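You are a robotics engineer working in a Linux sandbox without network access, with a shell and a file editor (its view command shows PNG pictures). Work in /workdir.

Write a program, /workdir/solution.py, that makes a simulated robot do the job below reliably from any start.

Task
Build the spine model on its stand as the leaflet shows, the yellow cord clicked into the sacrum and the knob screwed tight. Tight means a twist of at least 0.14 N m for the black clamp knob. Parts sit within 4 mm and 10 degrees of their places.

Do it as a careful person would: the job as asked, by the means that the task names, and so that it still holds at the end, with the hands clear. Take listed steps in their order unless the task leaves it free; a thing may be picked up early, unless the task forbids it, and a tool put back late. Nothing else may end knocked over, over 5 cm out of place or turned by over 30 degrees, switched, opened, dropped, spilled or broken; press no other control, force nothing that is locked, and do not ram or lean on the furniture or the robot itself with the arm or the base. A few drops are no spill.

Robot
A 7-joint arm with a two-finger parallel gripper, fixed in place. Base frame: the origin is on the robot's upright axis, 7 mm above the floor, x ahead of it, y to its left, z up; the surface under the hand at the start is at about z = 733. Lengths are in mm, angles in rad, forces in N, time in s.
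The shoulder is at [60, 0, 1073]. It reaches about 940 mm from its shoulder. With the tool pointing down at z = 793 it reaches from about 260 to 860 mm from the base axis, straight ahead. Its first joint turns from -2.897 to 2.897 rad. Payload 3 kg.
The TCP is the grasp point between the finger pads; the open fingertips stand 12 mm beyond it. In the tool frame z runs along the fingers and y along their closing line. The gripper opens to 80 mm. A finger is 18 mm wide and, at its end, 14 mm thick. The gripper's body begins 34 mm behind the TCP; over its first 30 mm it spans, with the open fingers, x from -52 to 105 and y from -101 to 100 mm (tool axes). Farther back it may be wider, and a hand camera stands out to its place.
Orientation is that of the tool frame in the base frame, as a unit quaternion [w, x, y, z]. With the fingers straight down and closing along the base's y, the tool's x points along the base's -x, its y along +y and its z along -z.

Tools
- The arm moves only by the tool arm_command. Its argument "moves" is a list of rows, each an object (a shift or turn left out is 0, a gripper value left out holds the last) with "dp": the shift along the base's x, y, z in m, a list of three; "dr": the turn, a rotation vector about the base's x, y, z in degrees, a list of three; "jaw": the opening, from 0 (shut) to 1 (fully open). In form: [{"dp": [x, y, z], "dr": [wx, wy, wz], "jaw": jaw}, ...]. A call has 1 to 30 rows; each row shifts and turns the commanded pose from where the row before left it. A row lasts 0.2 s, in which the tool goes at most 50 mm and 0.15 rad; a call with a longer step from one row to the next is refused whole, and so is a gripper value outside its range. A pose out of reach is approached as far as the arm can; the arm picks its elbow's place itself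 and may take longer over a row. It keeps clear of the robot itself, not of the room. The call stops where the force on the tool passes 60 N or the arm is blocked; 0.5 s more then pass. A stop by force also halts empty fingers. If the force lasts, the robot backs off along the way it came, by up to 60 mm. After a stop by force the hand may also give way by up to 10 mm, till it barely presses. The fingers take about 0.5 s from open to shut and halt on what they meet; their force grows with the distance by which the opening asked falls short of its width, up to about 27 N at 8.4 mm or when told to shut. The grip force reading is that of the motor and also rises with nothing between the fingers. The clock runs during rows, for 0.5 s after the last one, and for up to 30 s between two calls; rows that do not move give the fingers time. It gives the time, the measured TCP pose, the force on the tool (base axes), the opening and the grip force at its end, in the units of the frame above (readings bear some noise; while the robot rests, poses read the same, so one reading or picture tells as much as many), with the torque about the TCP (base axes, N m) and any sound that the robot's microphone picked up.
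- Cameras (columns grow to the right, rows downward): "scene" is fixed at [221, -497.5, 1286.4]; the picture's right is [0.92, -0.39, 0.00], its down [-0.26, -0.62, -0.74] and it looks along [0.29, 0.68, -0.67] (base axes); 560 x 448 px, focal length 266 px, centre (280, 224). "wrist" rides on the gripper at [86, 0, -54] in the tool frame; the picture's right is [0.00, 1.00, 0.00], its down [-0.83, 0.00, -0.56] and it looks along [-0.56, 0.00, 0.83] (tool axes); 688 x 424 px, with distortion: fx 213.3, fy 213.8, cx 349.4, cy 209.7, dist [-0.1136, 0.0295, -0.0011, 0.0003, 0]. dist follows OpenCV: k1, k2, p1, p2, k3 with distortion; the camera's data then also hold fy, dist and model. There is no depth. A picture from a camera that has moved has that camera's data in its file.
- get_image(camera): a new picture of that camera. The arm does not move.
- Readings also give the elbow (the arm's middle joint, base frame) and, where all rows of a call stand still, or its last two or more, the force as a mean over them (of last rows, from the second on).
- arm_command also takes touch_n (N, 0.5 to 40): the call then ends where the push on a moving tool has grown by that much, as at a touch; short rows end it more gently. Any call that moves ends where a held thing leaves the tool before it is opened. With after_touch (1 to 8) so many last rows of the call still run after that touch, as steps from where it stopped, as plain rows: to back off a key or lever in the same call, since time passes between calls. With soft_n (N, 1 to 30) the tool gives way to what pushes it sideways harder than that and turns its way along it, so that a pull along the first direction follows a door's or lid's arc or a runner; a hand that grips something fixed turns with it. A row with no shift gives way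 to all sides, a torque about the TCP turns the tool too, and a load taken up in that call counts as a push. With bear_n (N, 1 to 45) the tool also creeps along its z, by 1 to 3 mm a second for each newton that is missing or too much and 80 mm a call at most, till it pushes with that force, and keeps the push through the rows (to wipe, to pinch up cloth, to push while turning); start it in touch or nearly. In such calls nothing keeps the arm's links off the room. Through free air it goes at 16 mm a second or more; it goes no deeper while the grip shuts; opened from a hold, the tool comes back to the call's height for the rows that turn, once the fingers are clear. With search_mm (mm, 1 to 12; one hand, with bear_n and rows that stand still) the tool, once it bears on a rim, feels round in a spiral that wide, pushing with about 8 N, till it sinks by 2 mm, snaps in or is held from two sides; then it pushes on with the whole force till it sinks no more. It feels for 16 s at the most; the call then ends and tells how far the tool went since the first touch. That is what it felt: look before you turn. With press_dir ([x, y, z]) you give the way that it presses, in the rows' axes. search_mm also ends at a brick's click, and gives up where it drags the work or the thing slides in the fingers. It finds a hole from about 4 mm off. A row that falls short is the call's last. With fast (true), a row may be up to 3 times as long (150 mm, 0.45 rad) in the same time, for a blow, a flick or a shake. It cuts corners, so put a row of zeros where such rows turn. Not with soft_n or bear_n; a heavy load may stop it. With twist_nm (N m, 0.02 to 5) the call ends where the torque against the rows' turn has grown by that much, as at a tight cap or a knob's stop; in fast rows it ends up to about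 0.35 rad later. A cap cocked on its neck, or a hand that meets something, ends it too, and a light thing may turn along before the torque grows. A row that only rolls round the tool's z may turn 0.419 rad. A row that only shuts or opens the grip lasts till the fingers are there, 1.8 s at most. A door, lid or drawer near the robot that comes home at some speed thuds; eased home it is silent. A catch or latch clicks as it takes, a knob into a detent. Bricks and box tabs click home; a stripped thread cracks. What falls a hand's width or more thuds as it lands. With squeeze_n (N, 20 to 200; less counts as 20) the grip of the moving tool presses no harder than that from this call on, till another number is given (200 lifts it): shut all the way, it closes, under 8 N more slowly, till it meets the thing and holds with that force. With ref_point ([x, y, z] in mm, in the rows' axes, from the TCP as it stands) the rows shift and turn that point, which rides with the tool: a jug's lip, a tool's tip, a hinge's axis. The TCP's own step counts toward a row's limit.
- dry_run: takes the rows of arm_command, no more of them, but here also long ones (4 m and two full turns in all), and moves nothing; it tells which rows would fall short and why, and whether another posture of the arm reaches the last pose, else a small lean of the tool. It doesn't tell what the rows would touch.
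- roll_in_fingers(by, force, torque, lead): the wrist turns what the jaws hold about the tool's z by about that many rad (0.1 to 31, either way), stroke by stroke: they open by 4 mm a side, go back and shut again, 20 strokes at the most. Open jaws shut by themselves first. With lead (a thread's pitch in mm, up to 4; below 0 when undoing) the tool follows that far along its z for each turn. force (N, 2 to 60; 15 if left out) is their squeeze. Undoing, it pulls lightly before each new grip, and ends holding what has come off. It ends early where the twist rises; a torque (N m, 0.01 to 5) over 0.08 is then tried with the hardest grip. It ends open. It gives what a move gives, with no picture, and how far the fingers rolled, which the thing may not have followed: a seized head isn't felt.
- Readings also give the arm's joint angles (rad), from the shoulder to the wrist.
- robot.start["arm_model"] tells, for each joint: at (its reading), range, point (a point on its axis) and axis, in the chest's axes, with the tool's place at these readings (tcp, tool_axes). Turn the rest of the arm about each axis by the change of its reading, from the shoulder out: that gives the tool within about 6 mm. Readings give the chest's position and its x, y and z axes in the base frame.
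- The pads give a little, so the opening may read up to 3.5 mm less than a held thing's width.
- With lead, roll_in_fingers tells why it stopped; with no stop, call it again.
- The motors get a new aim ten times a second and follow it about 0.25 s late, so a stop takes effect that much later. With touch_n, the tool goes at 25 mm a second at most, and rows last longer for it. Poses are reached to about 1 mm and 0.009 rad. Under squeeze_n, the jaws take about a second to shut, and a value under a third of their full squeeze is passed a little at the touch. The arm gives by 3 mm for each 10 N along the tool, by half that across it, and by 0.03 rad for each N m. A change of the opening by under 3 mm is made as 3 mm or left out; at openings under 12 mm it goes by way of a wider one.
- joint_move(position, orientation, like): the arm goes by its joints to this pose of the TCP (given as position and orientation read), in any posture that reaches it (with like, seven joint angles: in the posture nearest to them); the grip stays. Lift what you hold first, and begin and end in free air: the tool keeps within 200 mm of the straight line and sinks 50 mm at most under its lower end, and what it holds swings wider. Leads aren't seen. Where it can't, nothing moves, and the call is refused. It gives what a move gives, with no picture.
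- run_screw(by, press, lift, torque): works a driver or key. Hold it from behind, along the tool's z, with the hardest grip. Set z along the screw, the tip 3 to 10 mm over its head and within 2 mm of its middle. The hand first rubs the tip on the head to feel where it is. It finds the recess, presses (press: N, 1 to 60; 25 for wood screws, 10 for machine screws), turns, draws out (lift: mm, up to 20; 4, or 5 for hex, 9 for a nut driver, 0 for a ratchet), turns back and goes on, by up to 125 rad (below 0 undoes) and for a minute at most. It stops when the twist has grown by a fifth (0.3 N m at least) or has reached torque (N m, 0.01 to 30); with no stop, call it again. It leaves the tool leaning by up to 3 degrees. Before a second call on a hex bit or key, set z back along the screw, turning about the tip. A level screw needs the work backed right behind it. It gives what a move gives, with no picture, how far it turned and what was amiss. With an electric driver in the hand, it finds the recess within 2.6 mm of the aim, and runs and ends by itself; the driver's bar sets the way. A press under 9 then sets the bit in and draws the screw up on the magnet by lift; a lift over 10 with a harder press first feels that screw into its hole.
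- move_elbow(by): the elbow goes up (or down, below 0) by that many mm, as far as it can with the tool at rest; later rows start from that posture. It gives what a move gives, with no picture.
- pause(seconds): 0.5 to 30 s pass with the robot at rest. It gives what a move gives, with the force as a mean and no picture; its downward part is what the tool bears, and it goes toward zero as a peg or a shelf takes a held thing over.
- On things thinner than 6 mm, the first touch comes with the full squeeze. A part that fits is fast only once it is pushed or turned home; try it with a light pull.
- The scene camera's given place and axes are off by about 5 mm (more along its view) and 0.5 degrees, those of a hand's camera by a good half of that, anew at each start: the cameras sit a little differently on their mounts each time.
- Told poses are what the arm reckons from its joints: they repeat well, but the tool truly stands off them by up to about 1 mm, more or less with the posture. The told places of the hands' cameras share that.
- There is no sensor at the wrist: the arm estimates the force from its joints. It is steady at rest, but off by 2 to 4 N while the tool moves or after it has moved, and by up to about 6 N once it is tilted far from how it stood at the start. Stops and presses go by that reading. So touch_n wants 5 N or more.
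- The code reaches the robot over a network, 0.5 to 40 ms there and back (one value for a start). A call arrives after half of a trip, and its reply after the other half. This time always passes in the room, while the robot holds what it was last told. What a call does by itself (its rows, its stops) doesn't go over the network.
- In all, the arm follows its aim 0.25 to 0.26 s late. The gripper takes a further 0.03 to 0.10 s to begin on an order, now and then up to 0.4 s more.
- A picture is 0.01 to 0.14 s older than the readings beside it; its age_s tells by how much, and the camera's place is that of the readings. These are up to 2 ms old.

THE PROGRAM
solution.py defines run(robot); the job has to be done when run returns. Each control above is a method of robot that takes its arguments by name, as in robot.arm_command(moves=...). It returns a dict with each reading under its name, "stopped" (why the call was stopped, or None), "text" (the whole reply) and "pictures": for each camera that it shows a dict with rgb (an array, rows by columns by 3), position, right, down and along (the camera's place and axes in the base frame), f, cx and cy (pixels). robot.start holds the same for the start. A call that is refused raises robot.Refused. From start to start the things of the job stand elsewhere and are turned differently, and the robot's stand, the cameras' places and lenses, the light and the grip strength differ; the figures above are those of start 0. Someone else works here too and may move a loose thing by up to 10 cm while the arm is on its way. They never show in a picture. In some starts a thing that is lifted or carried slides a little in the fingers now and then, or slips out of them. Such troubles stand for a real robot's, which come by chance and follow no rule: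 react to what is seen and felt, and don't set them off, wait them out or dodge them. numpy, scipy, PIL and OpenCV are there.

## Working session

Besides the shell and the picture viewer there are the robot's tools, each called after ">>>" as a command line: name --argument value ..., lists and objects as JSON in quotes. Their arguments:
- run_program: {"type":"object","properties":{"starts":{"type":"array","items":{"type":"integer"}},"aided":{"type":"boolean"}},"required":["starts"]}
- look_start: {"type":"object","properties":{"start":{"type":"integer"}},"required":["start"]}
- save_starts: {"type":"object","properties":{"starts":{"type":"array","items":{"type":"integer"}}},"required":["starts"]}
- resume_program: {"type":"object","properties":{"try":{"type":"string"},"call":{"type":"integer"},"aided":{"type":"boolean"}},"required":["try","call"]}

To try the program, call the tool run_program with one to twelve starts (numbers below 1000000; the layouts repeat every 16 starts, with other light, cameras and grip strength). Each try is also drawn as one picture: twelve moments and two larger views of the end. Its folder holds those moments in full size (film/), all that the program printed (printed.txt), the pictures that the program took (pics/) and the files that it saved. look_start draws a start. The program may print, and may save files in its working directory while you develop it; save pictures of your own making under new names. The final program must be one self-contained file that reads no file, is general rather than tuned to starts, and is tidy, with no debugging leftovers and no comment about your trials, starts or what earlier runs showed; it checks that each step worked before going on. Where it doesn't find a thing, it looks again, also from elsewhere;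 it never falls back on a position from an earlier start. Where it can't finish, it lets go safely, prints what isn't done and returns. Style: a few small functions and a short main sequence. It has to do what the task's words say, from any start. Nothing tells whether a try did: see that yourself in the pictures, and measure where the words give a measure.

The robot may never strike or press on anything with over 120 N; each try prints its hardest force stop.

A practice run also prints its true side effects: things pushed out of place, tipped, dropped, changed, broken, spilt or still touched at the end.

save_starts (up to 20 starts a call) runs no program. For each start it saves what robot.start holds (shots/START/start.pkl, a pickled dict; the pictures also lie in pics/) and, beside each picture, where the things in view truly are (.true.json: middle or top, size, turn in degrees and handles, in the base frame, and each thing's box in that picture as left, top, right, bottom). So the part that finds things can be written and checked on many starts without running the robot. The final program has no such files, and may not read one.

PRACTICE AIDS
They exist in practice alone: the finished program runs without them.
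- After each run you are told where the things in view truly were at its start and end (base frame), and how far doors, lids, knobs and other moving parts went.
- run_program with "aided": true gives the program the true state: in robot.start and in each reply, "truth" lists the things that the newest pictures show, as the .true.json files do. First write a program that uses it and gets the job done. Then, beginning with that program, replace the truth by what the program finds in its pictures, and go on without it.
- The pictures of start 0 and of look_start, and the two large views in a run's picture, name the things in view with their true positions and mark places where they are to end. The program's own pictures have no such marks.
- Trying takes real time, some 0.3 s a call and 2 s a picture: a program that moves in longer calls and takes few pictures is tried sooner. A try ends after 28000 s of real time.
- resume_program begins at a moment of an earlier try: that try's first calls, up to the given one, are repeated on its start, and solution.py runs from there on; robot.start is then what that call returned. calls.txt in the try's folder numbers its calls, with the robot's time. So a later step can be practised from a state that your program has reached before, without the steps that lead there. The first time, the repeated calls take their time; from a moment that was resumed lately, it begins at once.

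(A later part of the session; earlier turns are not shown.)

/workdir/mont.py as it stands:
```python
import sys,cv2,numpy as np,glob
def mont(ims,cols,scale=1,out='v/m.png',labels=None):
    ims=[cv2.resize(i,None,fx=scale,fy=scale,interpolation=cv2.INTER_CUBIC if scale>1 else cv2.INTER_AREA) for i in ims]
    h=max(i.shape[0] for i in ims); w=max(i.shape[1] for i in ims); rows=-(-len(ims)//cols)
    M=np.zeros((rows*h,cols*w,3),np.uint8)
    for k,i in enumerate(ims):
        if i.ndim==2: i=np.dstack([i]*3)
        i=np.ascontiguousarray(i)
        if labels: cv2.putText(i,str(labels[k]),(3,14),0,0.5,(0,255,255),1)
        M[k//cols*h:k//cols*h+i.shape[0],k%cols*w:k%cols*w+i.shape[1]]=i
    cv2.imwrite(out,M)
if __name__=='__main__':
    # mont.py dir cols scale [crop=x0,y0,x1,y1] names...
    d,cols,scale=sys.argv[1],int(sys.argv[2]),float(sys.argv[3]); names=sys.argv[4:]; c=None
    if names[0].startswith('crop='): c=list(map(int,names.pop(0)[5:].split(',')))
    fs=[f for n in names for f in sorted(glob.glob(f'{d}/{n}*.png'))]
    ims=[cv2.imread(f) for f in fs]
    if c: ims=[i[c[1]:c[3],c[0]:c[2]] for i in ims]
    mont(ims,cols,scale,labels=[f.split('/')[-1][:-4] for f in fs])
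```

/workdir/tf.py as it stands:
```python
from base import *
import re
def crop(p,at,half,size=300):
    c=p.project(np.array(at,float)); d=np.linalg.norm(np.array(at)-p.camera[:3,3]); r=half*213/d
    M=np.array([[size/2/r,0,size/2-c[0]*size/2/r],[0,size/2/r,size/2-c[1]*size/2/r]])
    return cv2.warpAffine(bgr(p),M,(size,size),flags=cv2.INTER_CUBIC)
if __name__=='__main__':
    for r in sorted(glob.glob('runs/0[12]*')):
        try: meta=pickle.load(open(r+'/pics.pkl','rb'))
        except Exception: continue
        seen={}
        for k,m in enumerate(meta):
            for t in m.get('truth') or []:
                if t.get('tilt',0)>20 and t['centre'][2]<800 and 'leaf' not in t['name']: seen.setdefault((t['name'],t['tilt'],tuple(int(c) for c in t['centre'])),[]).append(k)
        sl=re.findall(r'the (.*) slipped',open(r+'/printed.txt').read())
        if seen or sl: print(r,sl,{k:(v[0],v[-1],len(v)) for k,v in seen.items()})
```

```bash
cd /workdir && cat src/j_fit.py; cat rep.py mk.sh dbg.py x15.py
```

```text
# ---------------------------------------------------------------- building

STROKE = 270        # the wrist's turn with one grip on the knob
FREE_TURNS = 5.0    # that the knob surely makes before it seats
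# Mean twists (N m) over so many rough readings that show the knob to be past 0.14 N m.
TIGHT = ((1, 0.42), (2, 0.3), (12, 0.17))


def feed(arm, bench, hold, level, step=2.0, push=10, slack=3.0):
    """Lower the hand to a level; where the held part catches, try a little to each side in turn."""
    goal = shifted(arm.pose, UP * (level - arm.pose[2, 3]))
    mouth = hold.in_tool(UP * -bench.length(hold.part.name))
    axis, twists = place(goal, mouth), (0,) if hold.part.kind in TURNS else (3, -3, 0)
    for offset, twist in zip([*circle(6) * 0.9, *circle(12) * 1.9, *circle(15) * 3, 0], cycle(twists)):
        arm.shift(UP * (goal[2, 3] - arm.pose[2, 3]), step, touch_n=push)
        short = arm.pose[2, 3] - goal[2, 3]
        log('feed', hold.part.name, round(short, 1), arm.reply['force'], bool(arm.reply['stopped']))
        check_grip(arm, hold)
        if short < slack:
            return
        arm.shift(UP * 3)
        arm.settle(upright(axis + offset + UP * (short + 3), twist) @ shifted(goal, -axis), mouth, rounds=2)
    raise Trouble(f"the {hold.part.name} did not go on")


def lean_to(arm, lean):
    """Lean the hand while the rod keeps the part upright, so that it turns between the pads."""
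    angle = lean - lean_of(arm.pose)
    count = 1 + int(abs(angle) / 3)
    arm.send([{"dr": (arm.pose[:3, 1] * angle / count).tolist()}] * count,
             ref_point=(arm.pose[:3, 2] * PAD).tolist())


def thread(arm, bench, hold):
    """Put a part over the rod and guide it down to its seat."""
    seat, top = hold.to_goal.poses[0], hold.to_goal.poses[-4]
    feed(arm, bench, hold, top[2, 3])
    if seat is not top:
        if lean_of(top) > lean_of(seat) + 1:
            lean_to(arm, GUIDE_LEAN - 3)
            lean_to(arm, GUIDE_LEAN)    # coming back frees the part, which has cocked on the rod
        steps, ok = arm.chain.follow(arm.joints[None], np.array([hold.to_goal.poses[4::-1]]))
        log('model', ok, steps[0, -1], arm.chain.clearance(steps[0], bench.posts(), []).min())
        feed(arm, bench, hold, seat[2, 3], 5, 16, 5)
        log('real ', ok, arm.joints, 'gap', round(place(arm.pose, UP * PAD)[2] - place(hold.grip, UP * PAD)[2] - bench.height(hold.part.name) - bench.stack_top(), 1))
    let_go(arm, hold)


def plug_cord(arm, bench, hold):
    """Push the cord down into the sacrum till it is heard to click."""
    level, arm.sounds = hold.to_goal.poses[0][2, 3], ""
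    feed(arm, bench, hold, arm.pose[2, 3] - 15, 1.5, 8, 5)
    arm.shift(UP * (level + 4 - arm.pose[2, 3]), 2, touch_n=15)
    if hold.part.tilt:  # off the table it could only be taken by the very fingertips
        arm.jaws(hold.opening(4))
        arm.shift(unit(arm.pose[:3, 2] * [1, 1, 0]) * 7, 2)
        arm.jaws(0)
    while "snap" not in arm.sounds and "click" not in arm.sounds:
        if arm.reply["force"][2] > 50 or arm.pose[2, 3] < level - 22:
            raise Trouble("the cord did not click in")
        arm.shift(UP * -3, 1)
    let_go(arm, hold)


def tighten(arm, bench, yaw, idle):
    """Turn the knob on by a stroke in small steps; tells whether it came tight.

    Then the twist stops the hand or stays over the idle one, or the stand turns along though held down."""
    twists, stops = [], 0
    for _ in range(STROKE // 10):
        if stops:
            arm.shift(UP * -7, 2.6)  # a stop also ends the push
        stops = 0 if arm.roll(10, 2.6, twist_nm=0.35) else stops + 1
        twists.append(arm.reply["moment"][2] - idle)
        before, yaw = yaw, stand_seen(bench, [arm.picture()], yaw - 2)[3]
        log('tighten', stops, round(twists[-1], 2), round(yaw, 1), arm.reply['force'], knob_truth())
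        if stops > 1 or wrap(before - yaw) > 7 or any(sum(twists[-count:]) > count * twist for count, twist in TIGHT):
            return True
    return False


def screw_knob(arm, bench, hold):
    """Run the knob down its thread stroke by stroke, bearing on it to keep the stand in place."""
    feed(arm, bench, hold, hold.to_goal.poses[0][2, 3], 1.5, 8, 5.5)
    level, places, twists = arm.pose[2, 3], [], []
    for stroke in range(12):
        let_go(arm, hold)
        arm.roll(np.degrees(arm.chain.low[6] + 0.35 - arm.joints[6]))
        places.append(stand_seen(bench, [arm.picture()], places[-1][3] if places else bench.stand.yaw))
        centre = bench.tip[:2] + (places[-1] - places[0])[:2] * (apart(places[-1], places[0]) > 0.8)
        arm.settle(hand_pose([*centre, level - stroke * STROKE / 360], bearing(arm.pose[:3, 1]) - 90))
        arm.jaws(0)
        check_grip(arm, hold)
        rest = arm.reply["force"][2]
        arm.shift(UP * -10, 2.6)
        free = np.clip(FREE_TURNS * 360 * bench.scale - stroke * STROKE, 0, STROKE)
        if free:
            arm.roll(free)
            twists.append(arm.reply["moment"][2])
        log('stroke', stroke, twists[-1], arm.reply['force'], knob_truth())
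        tight = not free and tighten(arm, bench, places[-1][3], np.median(twists))
        arm.shift(UP * np.clip((arm.reply["force"][2] - rest) / 2.6, 0, 10), 2.6)
        if tight:
            return let_go(arm, hold)
    raise Trouble("the knob did not come tight")


def draw_back(arm, hold):
    """Take the hand off the stand the way it came, with the part if that is still held."""
    top, above = hold.to_goal.poses[-4], hold.to_goal.poses[-2]
    if not arm.load:
        arm.jaws(hold.opening(6))
    if abs(lean_of(arm.pose) - lean_of(top)) > 4:
        arm.shift(UP * (leaned(top, lean_of(arm.pose) - lean_of(top))[2, 3] - arm.pose[2, 3]), 5 if arm.load else 25)
        lean_to(arm, lean_of(top))
    arm.shift(UP * (above[2, 3] - arm.pose[2, 3]), 5 if arm.load else 20)


def put_on(arm, bench, hold):
    """Bring the held part to the stand and fit it."""
    name = hold.part.name
    travel(arm, bench, hold.to_goal)
    check_grip(arm, hold)
    sees_plate = abs(lean_of(arm.pose)) < 30
    if sees_plate and apart(stand_seen(bench, [arm.picture()], bench.stand.yaw), bench.tip) > 7:
        raise Trouble("the stand has been moved")
    try:
        arm.settle(shifted(entry_pose(bench, name) @ hold.grip, UP * 5), hold.in_tool(UP * -bench.length(name)))
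        {"cord": plug_cord, "knob": screw_knob}.get(name, thread)(arm, bench, hold)
        log('seated', name); arm.picture()
    finally:
        draw_back(arm, hold)


def fit(arm, bench, name):
    """Put a part on the stand and return True; one that lies badly for that is only laid better."""
    hold = plan_next(arm, bench, find(arm, bench, name))
    try:
        pick_up(arm, bench, hold)
        if hold.goal:
            put_down(arm, bench, hold, hold.to_goal, hold.goal)
            bench.tried.pop()
        else:
            put_on(arm, bench, hold)
    finally:
        if arm.load:
            put_back(arm, bench, hold)
    return not hold.goal


# ---------------------------------------------------------------- checking and correcting

def way_down(arm, bench, grasp, opening):
    """The way straight down along the rod to a grasp, or None."""
    heights = np.linspace(0, bench.tip[2] + 60 - grasp[2, 3], 6)
    return way_to(arm.chain, bench, [shifted(grasp, UP * up) for up in heights], bench.posts(), opening)


def nudge(arm, bench, moves, opening):
    """Grip at the stand and make the first of these small moves that is in reach; tells whether one was."""
    for start, end in moves:
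        way = way_down(arm, bench, start, opening)
        if way:
            arm.jaws(opening)
            travel(arm, bench, way)
            if arm.line(shifted(start, UP * 20), 15) and arm.line(start, 3, touch_n=12):
                arm.settle(start)
                arm.jaws(0)
                arm.line(end, 3, 0.03)
                arm.jaws(opening)
            arm.shift(UP * (way.poses[-2][2, 3] - arm.pose[2, 3]), 20)
            return True
    return False


def straighten(arm, bench, part, askew):
    """Turn the top disc or vertebra back about the rod, as far as the hand gets round it."""
    def grasp(yaw, lean):
        return part.pose @ grip_at(UP * (0.8 if part.kind == "disc" else -9), yaw, lean)

    opening = 2 * OVAL[part.name][0] * bench.scale + 16
    return nudge(arm, bench, (
        (grasp(yaw + angle * share, lean), grasp(yaw + angle * (share - 1), lean))
        for angle in np.clip(askew, [-50, -20], [50, 20]) for share in (0.5, 1, 0)
        for yaw, lean in ((90, 0), (90, GUIDE_LEAN), (-90, FLAT_LEAN))
        if way_down(arm, bench, grasp(yaw + angle * (share - 1), lean), opening)), opening)


def askew_by(bench, pictures, part):
    """How far the top disc or vertebra is turned from its place; a disc stands out only by its tint."""
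    for picture in pictures if part.kind == "disc" else ():
        red, green, blue = (picture.rgb / np.exp([bench.colour[0], 0, bench.colour[1]])).transpose(2, 0, 1)
        tint = blue - np.maximum(red, green) if part.name == "grey disc" else red - 1.3 * green
        full = np.percentile(picture.sample(tint, [part.at + circle(24) * 10])[0], 75)
        picture.rgb = np.dstack([np.clip(tint / max(full, 1), 0, 0.8) * 60] * 3)
    model = oval_model(part.name, 8 * (part.kind == "disc"))
    values = best_fit(pictures, model, ([*part.at, part.yaw + yaw, bench.scale] for yaw in range(-90, 90, 5)))
    values, share = fit_outline(pictures, model, values, [0, 1, 3, 4], (2, 1, 1))
    log('askew', part.name, round(values[3] - part.yaw, 1), round(share, 2), values[:2] - part.at[:2])
    return values[3] - part.yaw if share > 0.3 else 0


def find_socket(bench, pictures):
    guess = place(bench.stand.pose, np.array([0, CORD_OFFSET, HEIGHT["sacrum"]]) * bench.scale)
    holes = [find_hole(picture, guess, 4, 5.6 * bench.scale) for picture in pictures]
    log('socket', guess, holes)
    return np.mean([hole for hole in holes if hole is not None] or [guess], 0)


def inspect(arm, bench, name):
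    """Whether a part is seen in its place on the stand; one that sits askew is turned straight."""
    for tries_left in range(5, -1, -1):
        log('inspect', name)
        views = check_stand(arm, bench)
        part = bench.seat(name)
        pictures = [view.without(bench.model_posts(), part.at[2]) for view in views]
        if not shows(bench, pictures, part):
            return False
        if name == "sacrum":
            bench.socket_offset = place(np.linalg.inv(bench.stand.pose), find_socket(bench, views))
        askew = askew_by(bench, pictures, part) if part.kind in ("disc", "vertebra") else 0
        if abs(askew) < 6 or not tries_left or not straighten(arm, bench, part, askew):
            break
    if abs(askew) > 10:
        print(f"Not done: the {name} sits {abs(askew):.0f} degrees askew.")
    return True


def can_guide(arm, bench, shift):
    """Whether, with the stand shifted, the hand can guide the lowest bones nearly home."""
    shift = shift + 6 * unit((bench.tip - arm.chain.shoulder) * [1, 1, 0])

    def reaches(name, built):
        then = replace(bench, built=built, loose=[part for part in bench.loose if part.name not in built],
                       stand=replace(bench.stand, at=bench.stand.at + shift), tip=bench.tip + shift)
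        point, yaws, *_ = GRIPS[kind_of(name)][0]
        return any(way_to(arm.chain, then, path, then.posts(), 70)
                   for lean, yaw in product(FITTING_LEANS[kind_of(name)], yaws)
                   for path in paths_to_seat(then, name, grip_at(np.multiply(point, bench.scale), yaw, lean))[3:4])

    return reaches("sacrum", []) and reaches("L5", ORDER[:3])


def draw_stand_in(arm, bench):
    """Slide a stand that is too far off a little nearer, by the foot of its rod."""
    def is_free(shift):
        return all(apart(part.at, place(bench.stand.pose, (x, y, 0)) + shift) > radius + 34
                   for part in bench.loose for x, y, radius, _ in POSTS["stand"])

    inward = bearing(arm.chain.shoulder - bench.tip)
    shifts = [turn("z", inward + aside) @ [by, 0, 0] for by in (20, 35, 47, 65) for aside in (0, 20, -20)]
    shift = next((shift for shift in [0 * UP, *filter(is_free, shifts)] if can_guide(arm, bench, shift)), 0 * UP)
    grasps = [grip_at(bench.stand.at + UP * 60, inward + yaw, GUIDE_LEAN) for yaw in (120, -120, 90, -90, 180)]
    log('DRAW', shift)
    if shift.any() and nudge(arm, bench, [(grasp, shifted(grasp, shift)) for grasp in grasps], 40):
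        bench.stand.at, bench.tip = bench.stand.at + shift, bench.tip + shift
        check_stand(arm, bench)


def do_step(arm, bench, name):
    """Do one step of the leaflet; after any trouble, look at everything again and try anew."""
    upset, bench.tried = False, []
    for _ in range(20):
        save(arm, bench)
        try:
            if upset and inspect(arm, bench, name) and name not in ("cord", "knob"):
                return
            if upset:
                search(arm, bench)
            upset = False
            if not fit(arm, bench, name):
                continue
            if inspect(arm, bench, name):
                return
            raise Trouble(f"the {name} is not seen in its place")
        except Trouble as trouble:
            print(f"Trying again: {trouble}.")
            log('TROUBLE', trouble)
            upset = True
    raise Trouble(f"the {name} could not be fitted")


def rep(f,*pairs):
    f='src/'+f+'.py'; s=open(f).read()
    for a,b in zip(pairs[::2],pairs[1::2]):
        assert s.count(a)==1,(f,s.count(a),a[:60]); s=s.replace(a,b)
    open(f,'w').write(s)
def fn(f,name,text):
    "replace a top-level def/class"
    import re
    f='src/'+f+'.py'; s=open(f).read()
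    m=re.search(r'^(def|class) '+name+r'\b.*?(?=^\S|\Z)',s,re.S|re.M); assert m,name
    s=s[:m.start()]+(text.strip('\n')+'\n\n\n' if text.strip() else '')+s[m.end():]; open(f,'w').write(s)
#!/bin/bash
# mk.sh ["settings" experiment.py]
cd /workdir; (cat src/*.py main.py dbg.py; echo "import os; $1"; [ -n "$2" ] && cat $2; cat x12.py) > solution.py; python3 -c "import ast;ast.parse(open('solution.py').read())"


import pickle as _pk, time as _tm
np.set_printoptions(precision=2,suppress=True,linewidth=220)
_CALLS=[-1]; _PICS=[]; _LOG=open('log.txt','w'); _T0=_tm.time(); _TRUTH={}
import builtins as _bi
def log(*a): _bi.print(*a,file=_LOG,flush=True)
def _picture(self):
    _CALLS[0]+=1
    o=self.robot.get_image(camera="wrist"); data=o["pictures"]["wrist"]; _TRUTH['t']=o.get('truth')
    _PICS.append(dict(data={k:v for k,v in data.items() if k!='rgb'},tool=self.pose,opening=self.opening,mount=self.mount.copy(),truth=o.get('truth')))
    _pk.dump(_PICS,open('pics.pkl','wb')); log('   pic',len(_PICS)-1)
    p=Picture(data,self.pose,self.opening,self.mount); p.n=len(_PICS)-1
    return p
Arm.picture=_picture
_note=Arm.note
def _n(self,r):
    _CALLS[0]+=1
    _note(self,r)
    extra={k:(v if not isinstance(v,str) else v[:70]) for k,v in r.items() if k not in('time','position','force','moment','gripper_width','finger_force','stopped','text','pictures','truth','orientation','joint angles','elbow','chest position','chest axes','arm_model','mean force') and not k.startswith('joints')}
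    log("   >",_CALLS[0],r["time"],'(%d)'%(_tm.time()-_T0),r['position'],'F',r['force'],'Mz',r['moment'][2],'w',r['gripper_width'],'q',self.joints,extra or '')
    return r
Arm.note=_n
def save(arm,bench):
    log('STEP',len(bench.built),'call',_CALLS[0])
    d={k:v for k,v in bench.__dict__.items()}; d['loose']=[p.__dict__ for p in bench.loose]; d['stand']=[bench.stand.__dict__]
    _pk.dump(d,open('bench.pkl','wb')); _pk.dump((d,arm.mount),open('state%d.pkl'%_CALLS[0],'wb'))
def restore(robot,run,call):
    arm=Arm(robot); d,m=_pk.load(open(f'/workdir/runs/{run}/state{call}.pkl','rb')); arm.mount[:]=m; _CALLS[0]=call
    d['loose']=[Part(**p) for p in d['loose']]; d['stand']=Part(**d['stand'][0]); return arm,Bench(**d)
def knob_truth():
    return [(t['name'][:5],[int(c) for c in t['centre']],int(t['yaw']),t['tilt']) for t in _TRUTH['t'] or [] if 'knob' in t['name'] or 'stand' in t['name']]
_S=int(os.getcwd().split('start')[-1]); _rng=np.random.default_rng(_S+SEED); _dropped=set(); _put_on=put_on
RADII=(600,440)
def _truth(arm,name=None):
    if name: return [(t['centre'],int(t['yaw']),t['tilt']) for t in arm.reply.get('truth') or [] if name in t['name']]
    arm.picture(); return [(t['name'][:8],[int(c) for c in t['centre']],int(t['yaw']),t['tilt']) for t in _TRUTH['t'] or [] if t['tilt']>3 and 'leaf' not in t['name']]
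def put_on(arm,bench,hold):
    key=len(bench.built),hold.part.name
    if key not in _dropped and hold.part.name in DROP:
        _dropped.add(key); spot=free_spots(arm,bench,bench.posts(),np.array([600,200,0.]))[0]; az=bearing(spot-arm.chain.shoulder)
        h=HIGH+(200 if hold.part.name=='cord' else 0)
        go_to(arm,bench,(hand_pose(spot+UP*h,az+_rng.uniform(-60,60),np.clip(lean_of(arm.pose)+_rng.uniform(-1,1)*TILT,-50,65))@pose_of(0*UP,turn('x',_rng.uniform(-1,1)*TILT)) for _ in range(30)))
        arm.jaws(80); arm.jaws(0); log('DROPPED',hold.part.name,arm.pose[:3,3].round(),_truth(arm)); check_grip(arm,hold)
    _put_on(arm,bench,hold)
_feed=feed
def feed(arm,bench,hold,*a):
    if hold.part.name=='cord':
        arm.picture(); log('CORD',[(t['centre'],t['yaw'],t['tilt']) for t in _TRUTH['t'] or [] if 'cord' in t['name']],place(arm.pose,hold.in_tool(UP*-bench.length('cord')/2)),bench.socket)
    _feed(arm,bench,hold,*a)
_fails=[0]
def print(*a):
    log('PRINT',*a); _fails[0]+=1
    if _fails[0]>FAILS: _fails[0]=0; raise Trouble('too many')
def _lay(arm,bench,name,goals):
    part=find(arm,bench,name); key=part.kind,part.tilt; old=RIGHTING.get(key); RIGHTING[key]=goals; g=GRIPS[part.kind]; GRIPS[part.kind]=FALLEN_GRIPS[part.kind,-180]
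    hold=plan_righting(arm,bench,part,bench.posts(without=part)); GRIPS[part.kind]=g; RIGHTING[key]=old or []
    if hold: pick_up(arm,bench,hold); put_down(arm,bench,hold,hold.to_goal,hold.goal)
    log('LAID',name,bool(hold),_truth(arm))
def run(robot):
    arm=Arm(robot); bench=prepare(arm); draw_stand_in(arm,bench)
    ORDER[:]=[ORDER[i] for i in STEPS]+[n for i,n in enumerate(ORDER) if i not in STEPS]
    for name in list(ORDER[:len(STEPS)]):
        _fails[0]=0
        try:
            for goals in LAY.get(name,[]): _lay(arm,bench,name,goals)
            do_step(arm,bench,name); bench.built.append(name); log('DONE',name,_truth(arm))
        except Trouble as t:
            log('FAILED',name,t,_truth(arm)); ORDER.append(ORDER.pop(len(bench.built)))
            if name=='sacrum': break
def screw_knob(arm,bench,hold):
    feed(arm, bench, hold, hold.to_goal.poses[0][2, 3], 1.5, 8, 5.5); let_go(arm,hold); log('KNOBON',_truth(arm)); raise SystemError
```

```bash
cd /workdir && cat ev.sh lg.sh x12.py; for s in 80 83 90 95; do echo == $s; grep -E "^(tighten|stroke)" runs/029_start$s/log.txt | tail -9 | cut -c1-170; done
```

```text
#!/bin/bash
# ev.sh RUN [extra regex]: events of the tries of a run
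for d in /workdir/runs/$1_*; do echo "== $d"; grep -E "^(DROPPED|DONE|FAILED|KNOBON|TROUBLE|CRASH|LAID|CORD|[A-Za-z]*Error|$2)" $d/log.txt | sed -E 's/Part\(name=//g; s/np.float64//g; s/array//g; s/(\.[0-9]{2})[0-9]+/\1/g' | cut -c1-${3:-170}; done
#!/bin/bash
# lg.sh run [regex]
grep -v '^   ' runs/$1/log.txt | grep -E "${2:-.}" | sed -E 's/Part\(name=//g; s/np.float64//g; s/at=array//g; s/array//g; s/([0-9]\.[0-9]{2})[0-9]+/\1/g; s/ +/ /g; s/[()]//g'
import traceback as _tb
_run=run
def run(robot):
    try: _run(robot)
    except Exception:
        log('CRASH',_tb.format_exc()); print('CRASH',_tb.format_exc()[-200:])
    Arm(robot).picture()
== 80
tighten 0 -0.07 110.9 [-1.9, -1.6, 15.0] [('model', [479, -74, 881], 111, 0), ('black', [488, -71, 1027], 112, 0)]
tighten 0 0.14 110.7 [-1.5, -1.7, 17.1] [('model', [479, -74, 881], 111, 0), ('black', [488, -71, 1027], 102, 0)]
tighten 0 0.09 110.9 [-2.3, -2.2, 16.5] [('model', [479, -74, 881], 111, 0), ('black', [488, -71, 1027], 93, 0)]
tighten 0 0.03 110.8 [-3.1, -1.6, 16.4] [('model', [479, -74, 881], 111, 0), ('black', [488, -71, 1027], 83, 0)]
tighten 0 0.12 111.0 [-0.8, -2.1, 16.6] [('model', [479, -74, 881], 111, 0), ('black', [488, -71, 1027], 74, 0)]
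tighten 0 0.08 111.0 [-1.8, -0.6, 16.4] [('model', [479, -74, 881], 111, 0), ('black', [488, -71, 1027], 65, 0)]
tighten 0 -0.01 110.7 [-2.5, -3.3, 13.6] [('model', [479, -74, 881], 111, 0), ('black', [488, -71, 1027], 61, 0)]
tighten 1 -0.05 110.7 [-0.9, 0.5, -0.2] [('model', [479, -74, 881], 111, 0), ('black', [488, -71, 1027], 55, 0)]
tighten 2 -0.1 110.8 [0.3, -1.7, -0.8] [('model', [479, -74, 881], 111, 0), ('black', [488, -71, 1027], 55, 0)]
== 83
stroke 1 0.01 [-1.0, -0.3, 11.9] [('model', [786, 82, 888], -97, 0), ('black', [776, 83, 1039], 37, 0)]
stroke 2 0.08 [1.1, -3.6, 10.9] [('model', [786, 82, 888], -97, 0), ('black', [776, 83, 1038], 130, 0)]
stroke 3 0.08 [-6.4, 3.1, 11.9] [('model', [786, 82, 888], -97, 0), ('black', [776, 83, 1037], -141, 0)]
stroke 4 -0.03 [-0.9, -2.5, 12.0] [('model', [786, 82, 888], -97, 0), ('black', [776, 83, 1036], -49, 0)]
stroke 5 0.04 [2.4, -4.2, 11.0] [('model', [786, 82, 888], -97, 0), ('black', [776, 83, 1035], 40, 0)]
stroke 6 0.34 [-2.0, 1.7, 6.0] [('model', [786, 82, 888], -97, 0), ('black', [776, 84, 1035], 131, 0)]
stroke 7 0.34 [-5.0, 0.5, 15.1] [('model', [786, 82, 888], -97, 0), ('black', [776, 83, 1034], -31, 0)]
tighten 1 -0.01 263.4 [-0.8, -0.4, 0.5] [('model', [786, 82, 888], -97, 0), ('black', [776, 83, 1034], -31, 0)]
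tighten 2 0.13 262.9 [-0.4, 0.8, 0.4] [('model', [786, 82, 888], -97, 0), ('black', [776, 83, 1034], -31, 0)]
== 90
tighten 0 -0.18 121.4 [-3.0, -4.1, 13.4] [('model', [476, 115, 880], 121, 0), ('black', [483, 120, 1015], -70, 0)]
tighten 0 0.0 120.6 [-4.8, -3.5, 14.3] [('model', [476, 115, 880], 121, 0), ('black', [484, 120, 1015], -80, 0)]
stroke 9 -0.03 [-5.9, -2.3, 20.5] [('model', [476, 115, 880], 121, 0), ('black', [484, 120, 1015], -80, 0)]
tighten 0 0.07 121.2 [-8.4, 0.3, 19.1] [('model', [476, 115, 880], 121, 0), ('black', [484, 120, 1015], -90, 0)]
tighten 0 0.0 121.0 [-5.5, -0.5, 21.9] [('model', [476, 115, 880], 121, 0), ('black', [484, 120, 1015], -100, 0)]
tighten 0 0.04 121.0 [-6.5, -1.9, 20.8] [('model', [476, 115, 880], 121, 0), ('black', [484, 120, 1015], -110, 0)]
tighten 0 0.15 120.8 [-5.8, 1.2, 23.0] [('model', [476, 115, 880], 121, 0), ('black', [484, 120, 1015], -120, 0)]
tighten 1 -0.16 120.8 [0.8, 0.1, 0.0] [('model', [476, 116, 880], 121, 0), ('black', [484, 120, 1015], -124, 0)]
tighten 2 0.01 120.9 [0.6, -1.3, -0.2] [('model', [476, 116, 880], 121, 0), ('black', [484, 120, 1015], -124, 0)]
== 95
tighten 0 -0.08 82.2 [-4.3, -1.7, 17.0] [('model', [627, 85, 885], 82, 0), ('black', [637, 84, 1028], 125, 0)]
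tighten 0 0.08 82.2 [-7.2, -1.7, 19.0] [('model', [627, 85, 885], 82, 0), ('black', [637, 84, 1028], 115, 0)]
tighten 0 0.04 82.4 [-5.3, -3.7, 17.1] [('model', [627, 85, 885], 82, 0), ('black', [637, 84, 1028], 105, 0)]
tighten 0 -0.02 82.4 [-5.1, -5.5, 16.1] [('model', [627, 85, 885], 82, 0), ('black', [637, 84, 1028], 94, 0)]
stroke 9 0.12 [-5.4, -5.2, 18.0] [('model', [627, 85, 885], 82, 0), ('black', [637, 84, 1028], 94, 0)]
tighten 0 0.12 82.4 [-7.5, -3.5, 18.7] [('model', [627, 85, 885], 82, 0), ('black', [637, 84, 1028], 85, 0)]
tighten 0 0.2 82.7 [-6.2, -3.5, 18.4] [('model', [627, 85, 885], 82, 0), ('black', [637, 84, 1028], 75, 0)]
tighten 1 0.01 82.6 [-2.6, -5.3, -0.6] [('model', [627, 85, 885], 82, 0), ('black', [637, 84, 1028], 68, 0)]
tighten 2 0.08 82.5 [0.2, -3.5, 1.6] [('model', [627, 85, 885], 82, 0), ('black', [637, 84, 1028], 68, 0)]
```

```bash
cd /workdir && cat tq.py tz8.py base.py; cat runs/029_start80/printed.txt | cut -c1-300 | tail -40
```

```text
from tf import *
def lines(r,pat,back=1):
    "pictures taken just before log lines that match"
    out=[];last=[]
    for l in open(f'runs/{r}/log.txt'):
        if l.startswith('   pic'): last.append(int(l.split()[1]))
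        elif re.search(pat,l): out.append((last[-back:],l.strip()[:200]))
    return out
def tr(p,name): return [(t['centre'],t['yaw'],t['tilt']) for t in p.truth or [] if name in t['name']]
def STATE(r,call):
    d,m=pickle.load(open(f'runs/{r}/state{call}.pkl','rb')); d['loose']=[Part(**p) for p in d['loose']]; d['stand']=Part(**d['stand'][0]); d.pop('rod_offset',0); return Bench(**d)
def best_view(P,at,k0,k1):
    def sc(k):
        m=P.meta[k]; c=np.array(m['data']['position']); v=np.array(at)-c; d=np.linalg.norm(v); v=v/d
        return (v@np.array(m['data']['along'])>0.75)*(v@np.array(m['data']['down'])<0.3)*(-v[2])**3/d
    return max(range(k0,min(k1,len(P))),key=sc)
class FakeRobot:
    def __init__(s,n): s.start=START(n%16)
def ARM(n): return Arm(FakeRobot(n))
def short(p): return (p.name,[int(v) for v in p.at],round(float(p.yaw)),round(float(p.tilt)))
from tq import *
import base; L=[]; base.log=lambda *a: L.append(a)
def B(r):
    d=pickle.load(open(f'runs/{r}/bench.pkl','rb')); b=Bench(d['colour'],d['z'],d['scale'],d['outline']); s=d['stand'][0]; b.stand=Part('stand',s['at'],s['yaw']); b.tip=d['tip']; return b
def test(r,ks,ident=False,quiet=False):
    P=RUN(r); b=B(r)
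    if ident: P.mount=np.eye(4)
    pics=[P[k] for k in ks]; t=time.time(); c=find_cord(b,pics); T=[x for p in pics for x in tr(p,'cord')]
    e=(b.middle(c)-T[-1][0]) if c and T else None
    if not quiet or c is None or c.tilt or (e is not None and np.hypot(*e[:2])>8): print(r,ks[0],len(ks),c and round(c.tilt),e,T and T[-1][2],L and L[-1][1:4],round(time.time()-t,1))
if __name__=='__main__':
    for r in sorted(glob.glob('runs/016*')+glob.glob('runs/02[49]*')):
        r=r[5:]; ks=lines(r,'^(parts|felt)',20)[0][0]; test(r,ks,True,True)
    test('029_start92',lines('029_start92','^line',7)[1][0])
    for r in ('026_start10','026_start5','026_start13','027_start0','027_start5','027_start13','028_start0','028_start5','028_start13'):
        X=lines(r,'^(parts|DROPPED cord)',7); i=[j for j,x in enumerate(X) if 'DROPPED' in x[1]]
        if i: test(r,X[i[0]+1][0])
import glob,sys,time,pickle,json
exec(''.join(open(f).read() for f in sorted(glob.glob('src/*.py'))))
from mont import mont
np.set_printoptions(precision=2,suppress=True,linewidth=220)
def START(n): return pickle.load(open(f'shots/{n}/start.pkl','rb'))
def RUN(r):
    d=f'runs/{r}'; meta=pickle.load(open(d+'/pics.pkl','rb')); fs=sorted(glob.glob(d+'/pics/*wrist.png'),key=lambda f:int(f.split('/')[-1].split('_')[0]))[-len(meta):]
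    mount=meta[-1]['mount'].copy(); pics=[]
    for k,(m,f) in enumerate(zip(meta,fs)):
        data=dict(m['data']); data['rgb']=cv2.imread(f)[:,:,::-1]
        p=Picture(data,m['tool'],m['opening'],mount); p.n=k; p.truth=m['truth']; p.file=f; pics.append(p)
    return pics
def BENCH(r):
    d=pickle.load(open(f'runs/{r}/bench.pkl','rb')); d['loose']=[Part(**p) for p in d['loose']]; d['stand']=Part(**d['stand'][0]); d['loose']=[p for p in d['loose'] if p.name!='holder']; d.pop('socket',0); d['socket_offset']=np.array([0,28,50])*d['scale']; return Bench(**d)
def bgr(p): return np.ascontiguousarray(np.asarray(p.data['rgb'])[:,:,::-1])
def log(*a): print(*a)
class Lazy:
    "pictures of a run, loaded when asked for"
    def __init__(s,r):
        d=f'runs/{r}'; s.meta=pickle.load(open(d+'/pics.pkl','rb')); s.fs=sorted(glob.glob(d+'/pics/*wrist.png'),key=lambda f:int(f.split('/')[-1].split('_')[0]))[-len(s.meta):]; s.mount=s.meta[-2]['mount'].copy()
    def __len__(s): return len(s.meta)
    def __getitem__(s,k):
        if isinstance(k,slice): return [s[i] for i in range(len(s))[k]]
        m=s.meta[k]; data=dict(m['data']); data['rgb']=cv2.imread(s.fs[k])[:,:,::-1]
        p=Picture(data,m['tool'],m['opening'],s.mount); p.n=k; p.truth=m['truth']; p.file=s.fs[k]; return p
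RUN=Lazy
Trying again: the sacrum has been moved.
Trying again: the stand has been moved.
Trying again: the stand has been moved.
Trying again: the L5 slipped out of the fingers.
Trying again: the grey disc slipped out of the fingers.
The spine model is built.
```

```bash
cd /workdir && for d in runs/029_*; do echo -n "$d: "; grep -E "^(tighten|stroke)" $d/log.txt | awk '{ if ($1=="stroke") printf "|%s ", $3; else printf "%s%d ", ($2>0?"S":""), $3*100 }' ; echo; done | cut -c1-700
```

```text
runs/029_start80: |-0.06 |-0.19 |0.26 |0.12 |0.01 |0.04 |0.13 |0.13 3 -6 3 -11 -13 -2 2 1 4 -3 3 0 -4 -1 9 -7 14 9 3 12 8 -1 S-5 S-10 
runs/029_start81: 
runs/029_start82: |-0.15 |-0.03 |-0.19 |-0.22 |-0.02 |-0.39 
runs/029_start83: |0.14 |0.01 |0.08 |0.08 |-0.03 |0.04 |0.34 |0.34 S-1 S13 
runs/029_start84: |-0.13 |-0.16 |-0.16 |-0.1 |-0.03 |-0.1 |-0.16 |-0.16 7 3 10 -1 12 -2 5 -2 2 15 15 6 -5 -1 
runs/029_start86: |-0.01 |0.08 |-0.07 |-0.12 |-0.02 |-0.07 |0.01 |0.01 1 -6 2 5 3 -14 -8 10 41 39 
runs/029_start89: 
runs/029_start90: |0.09 |0.05 |0.1 |0.15 |-0.03 |0.07 |-0.03 |-0.03 11 2 13 23 -11 6 2 6 4 0 7 -2 -5 12 11 -1 16 3 8 -2 -3 -6 -6 2 0 -4 1 |-0.03 8 -2 5 6 -10 -4 -6 -3 -3 -14 S15 -2 -13 5 6 -2 -3 0 1 -2 -2 3 7 -4 19 -18 0 |-0.03 7 0 4 15 S-16 S1 
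runs/029_start91: |-0.17 |-0.06 |0.03 |0.08 |0.04 |0.03 |0.06 |0.06 2 2 11 -4 -19 S-6 18 -8 1 13 5 -7 -3 10 14 18 12 -3 -5 1 5 -1 6 8 -6 -4 -2 |0.06 5 -7 2 15 14 -2 16 -4 9 -2 5 -1 23 50 
runs/029_start92: 
runs/029_start94: 
runs/029_start95: |0.21 |0.15 |0.01 |-0.05 |-0.11 |-0.06 |0.12 |0.12 2 -12 1 -3 10 3 -1 0 -6 -2 -1 12 -5 5 -3 5 -5 10 13 -4 14 2 8 4 -5 -1 2 |0.12 8 0 1 15 7 -11 -3 11 4 8 7 1 15 13 4 11 1 12 7 4 -4 2 -9 -8 8 4 -2 |0.12 12 20 S1 S8 
```

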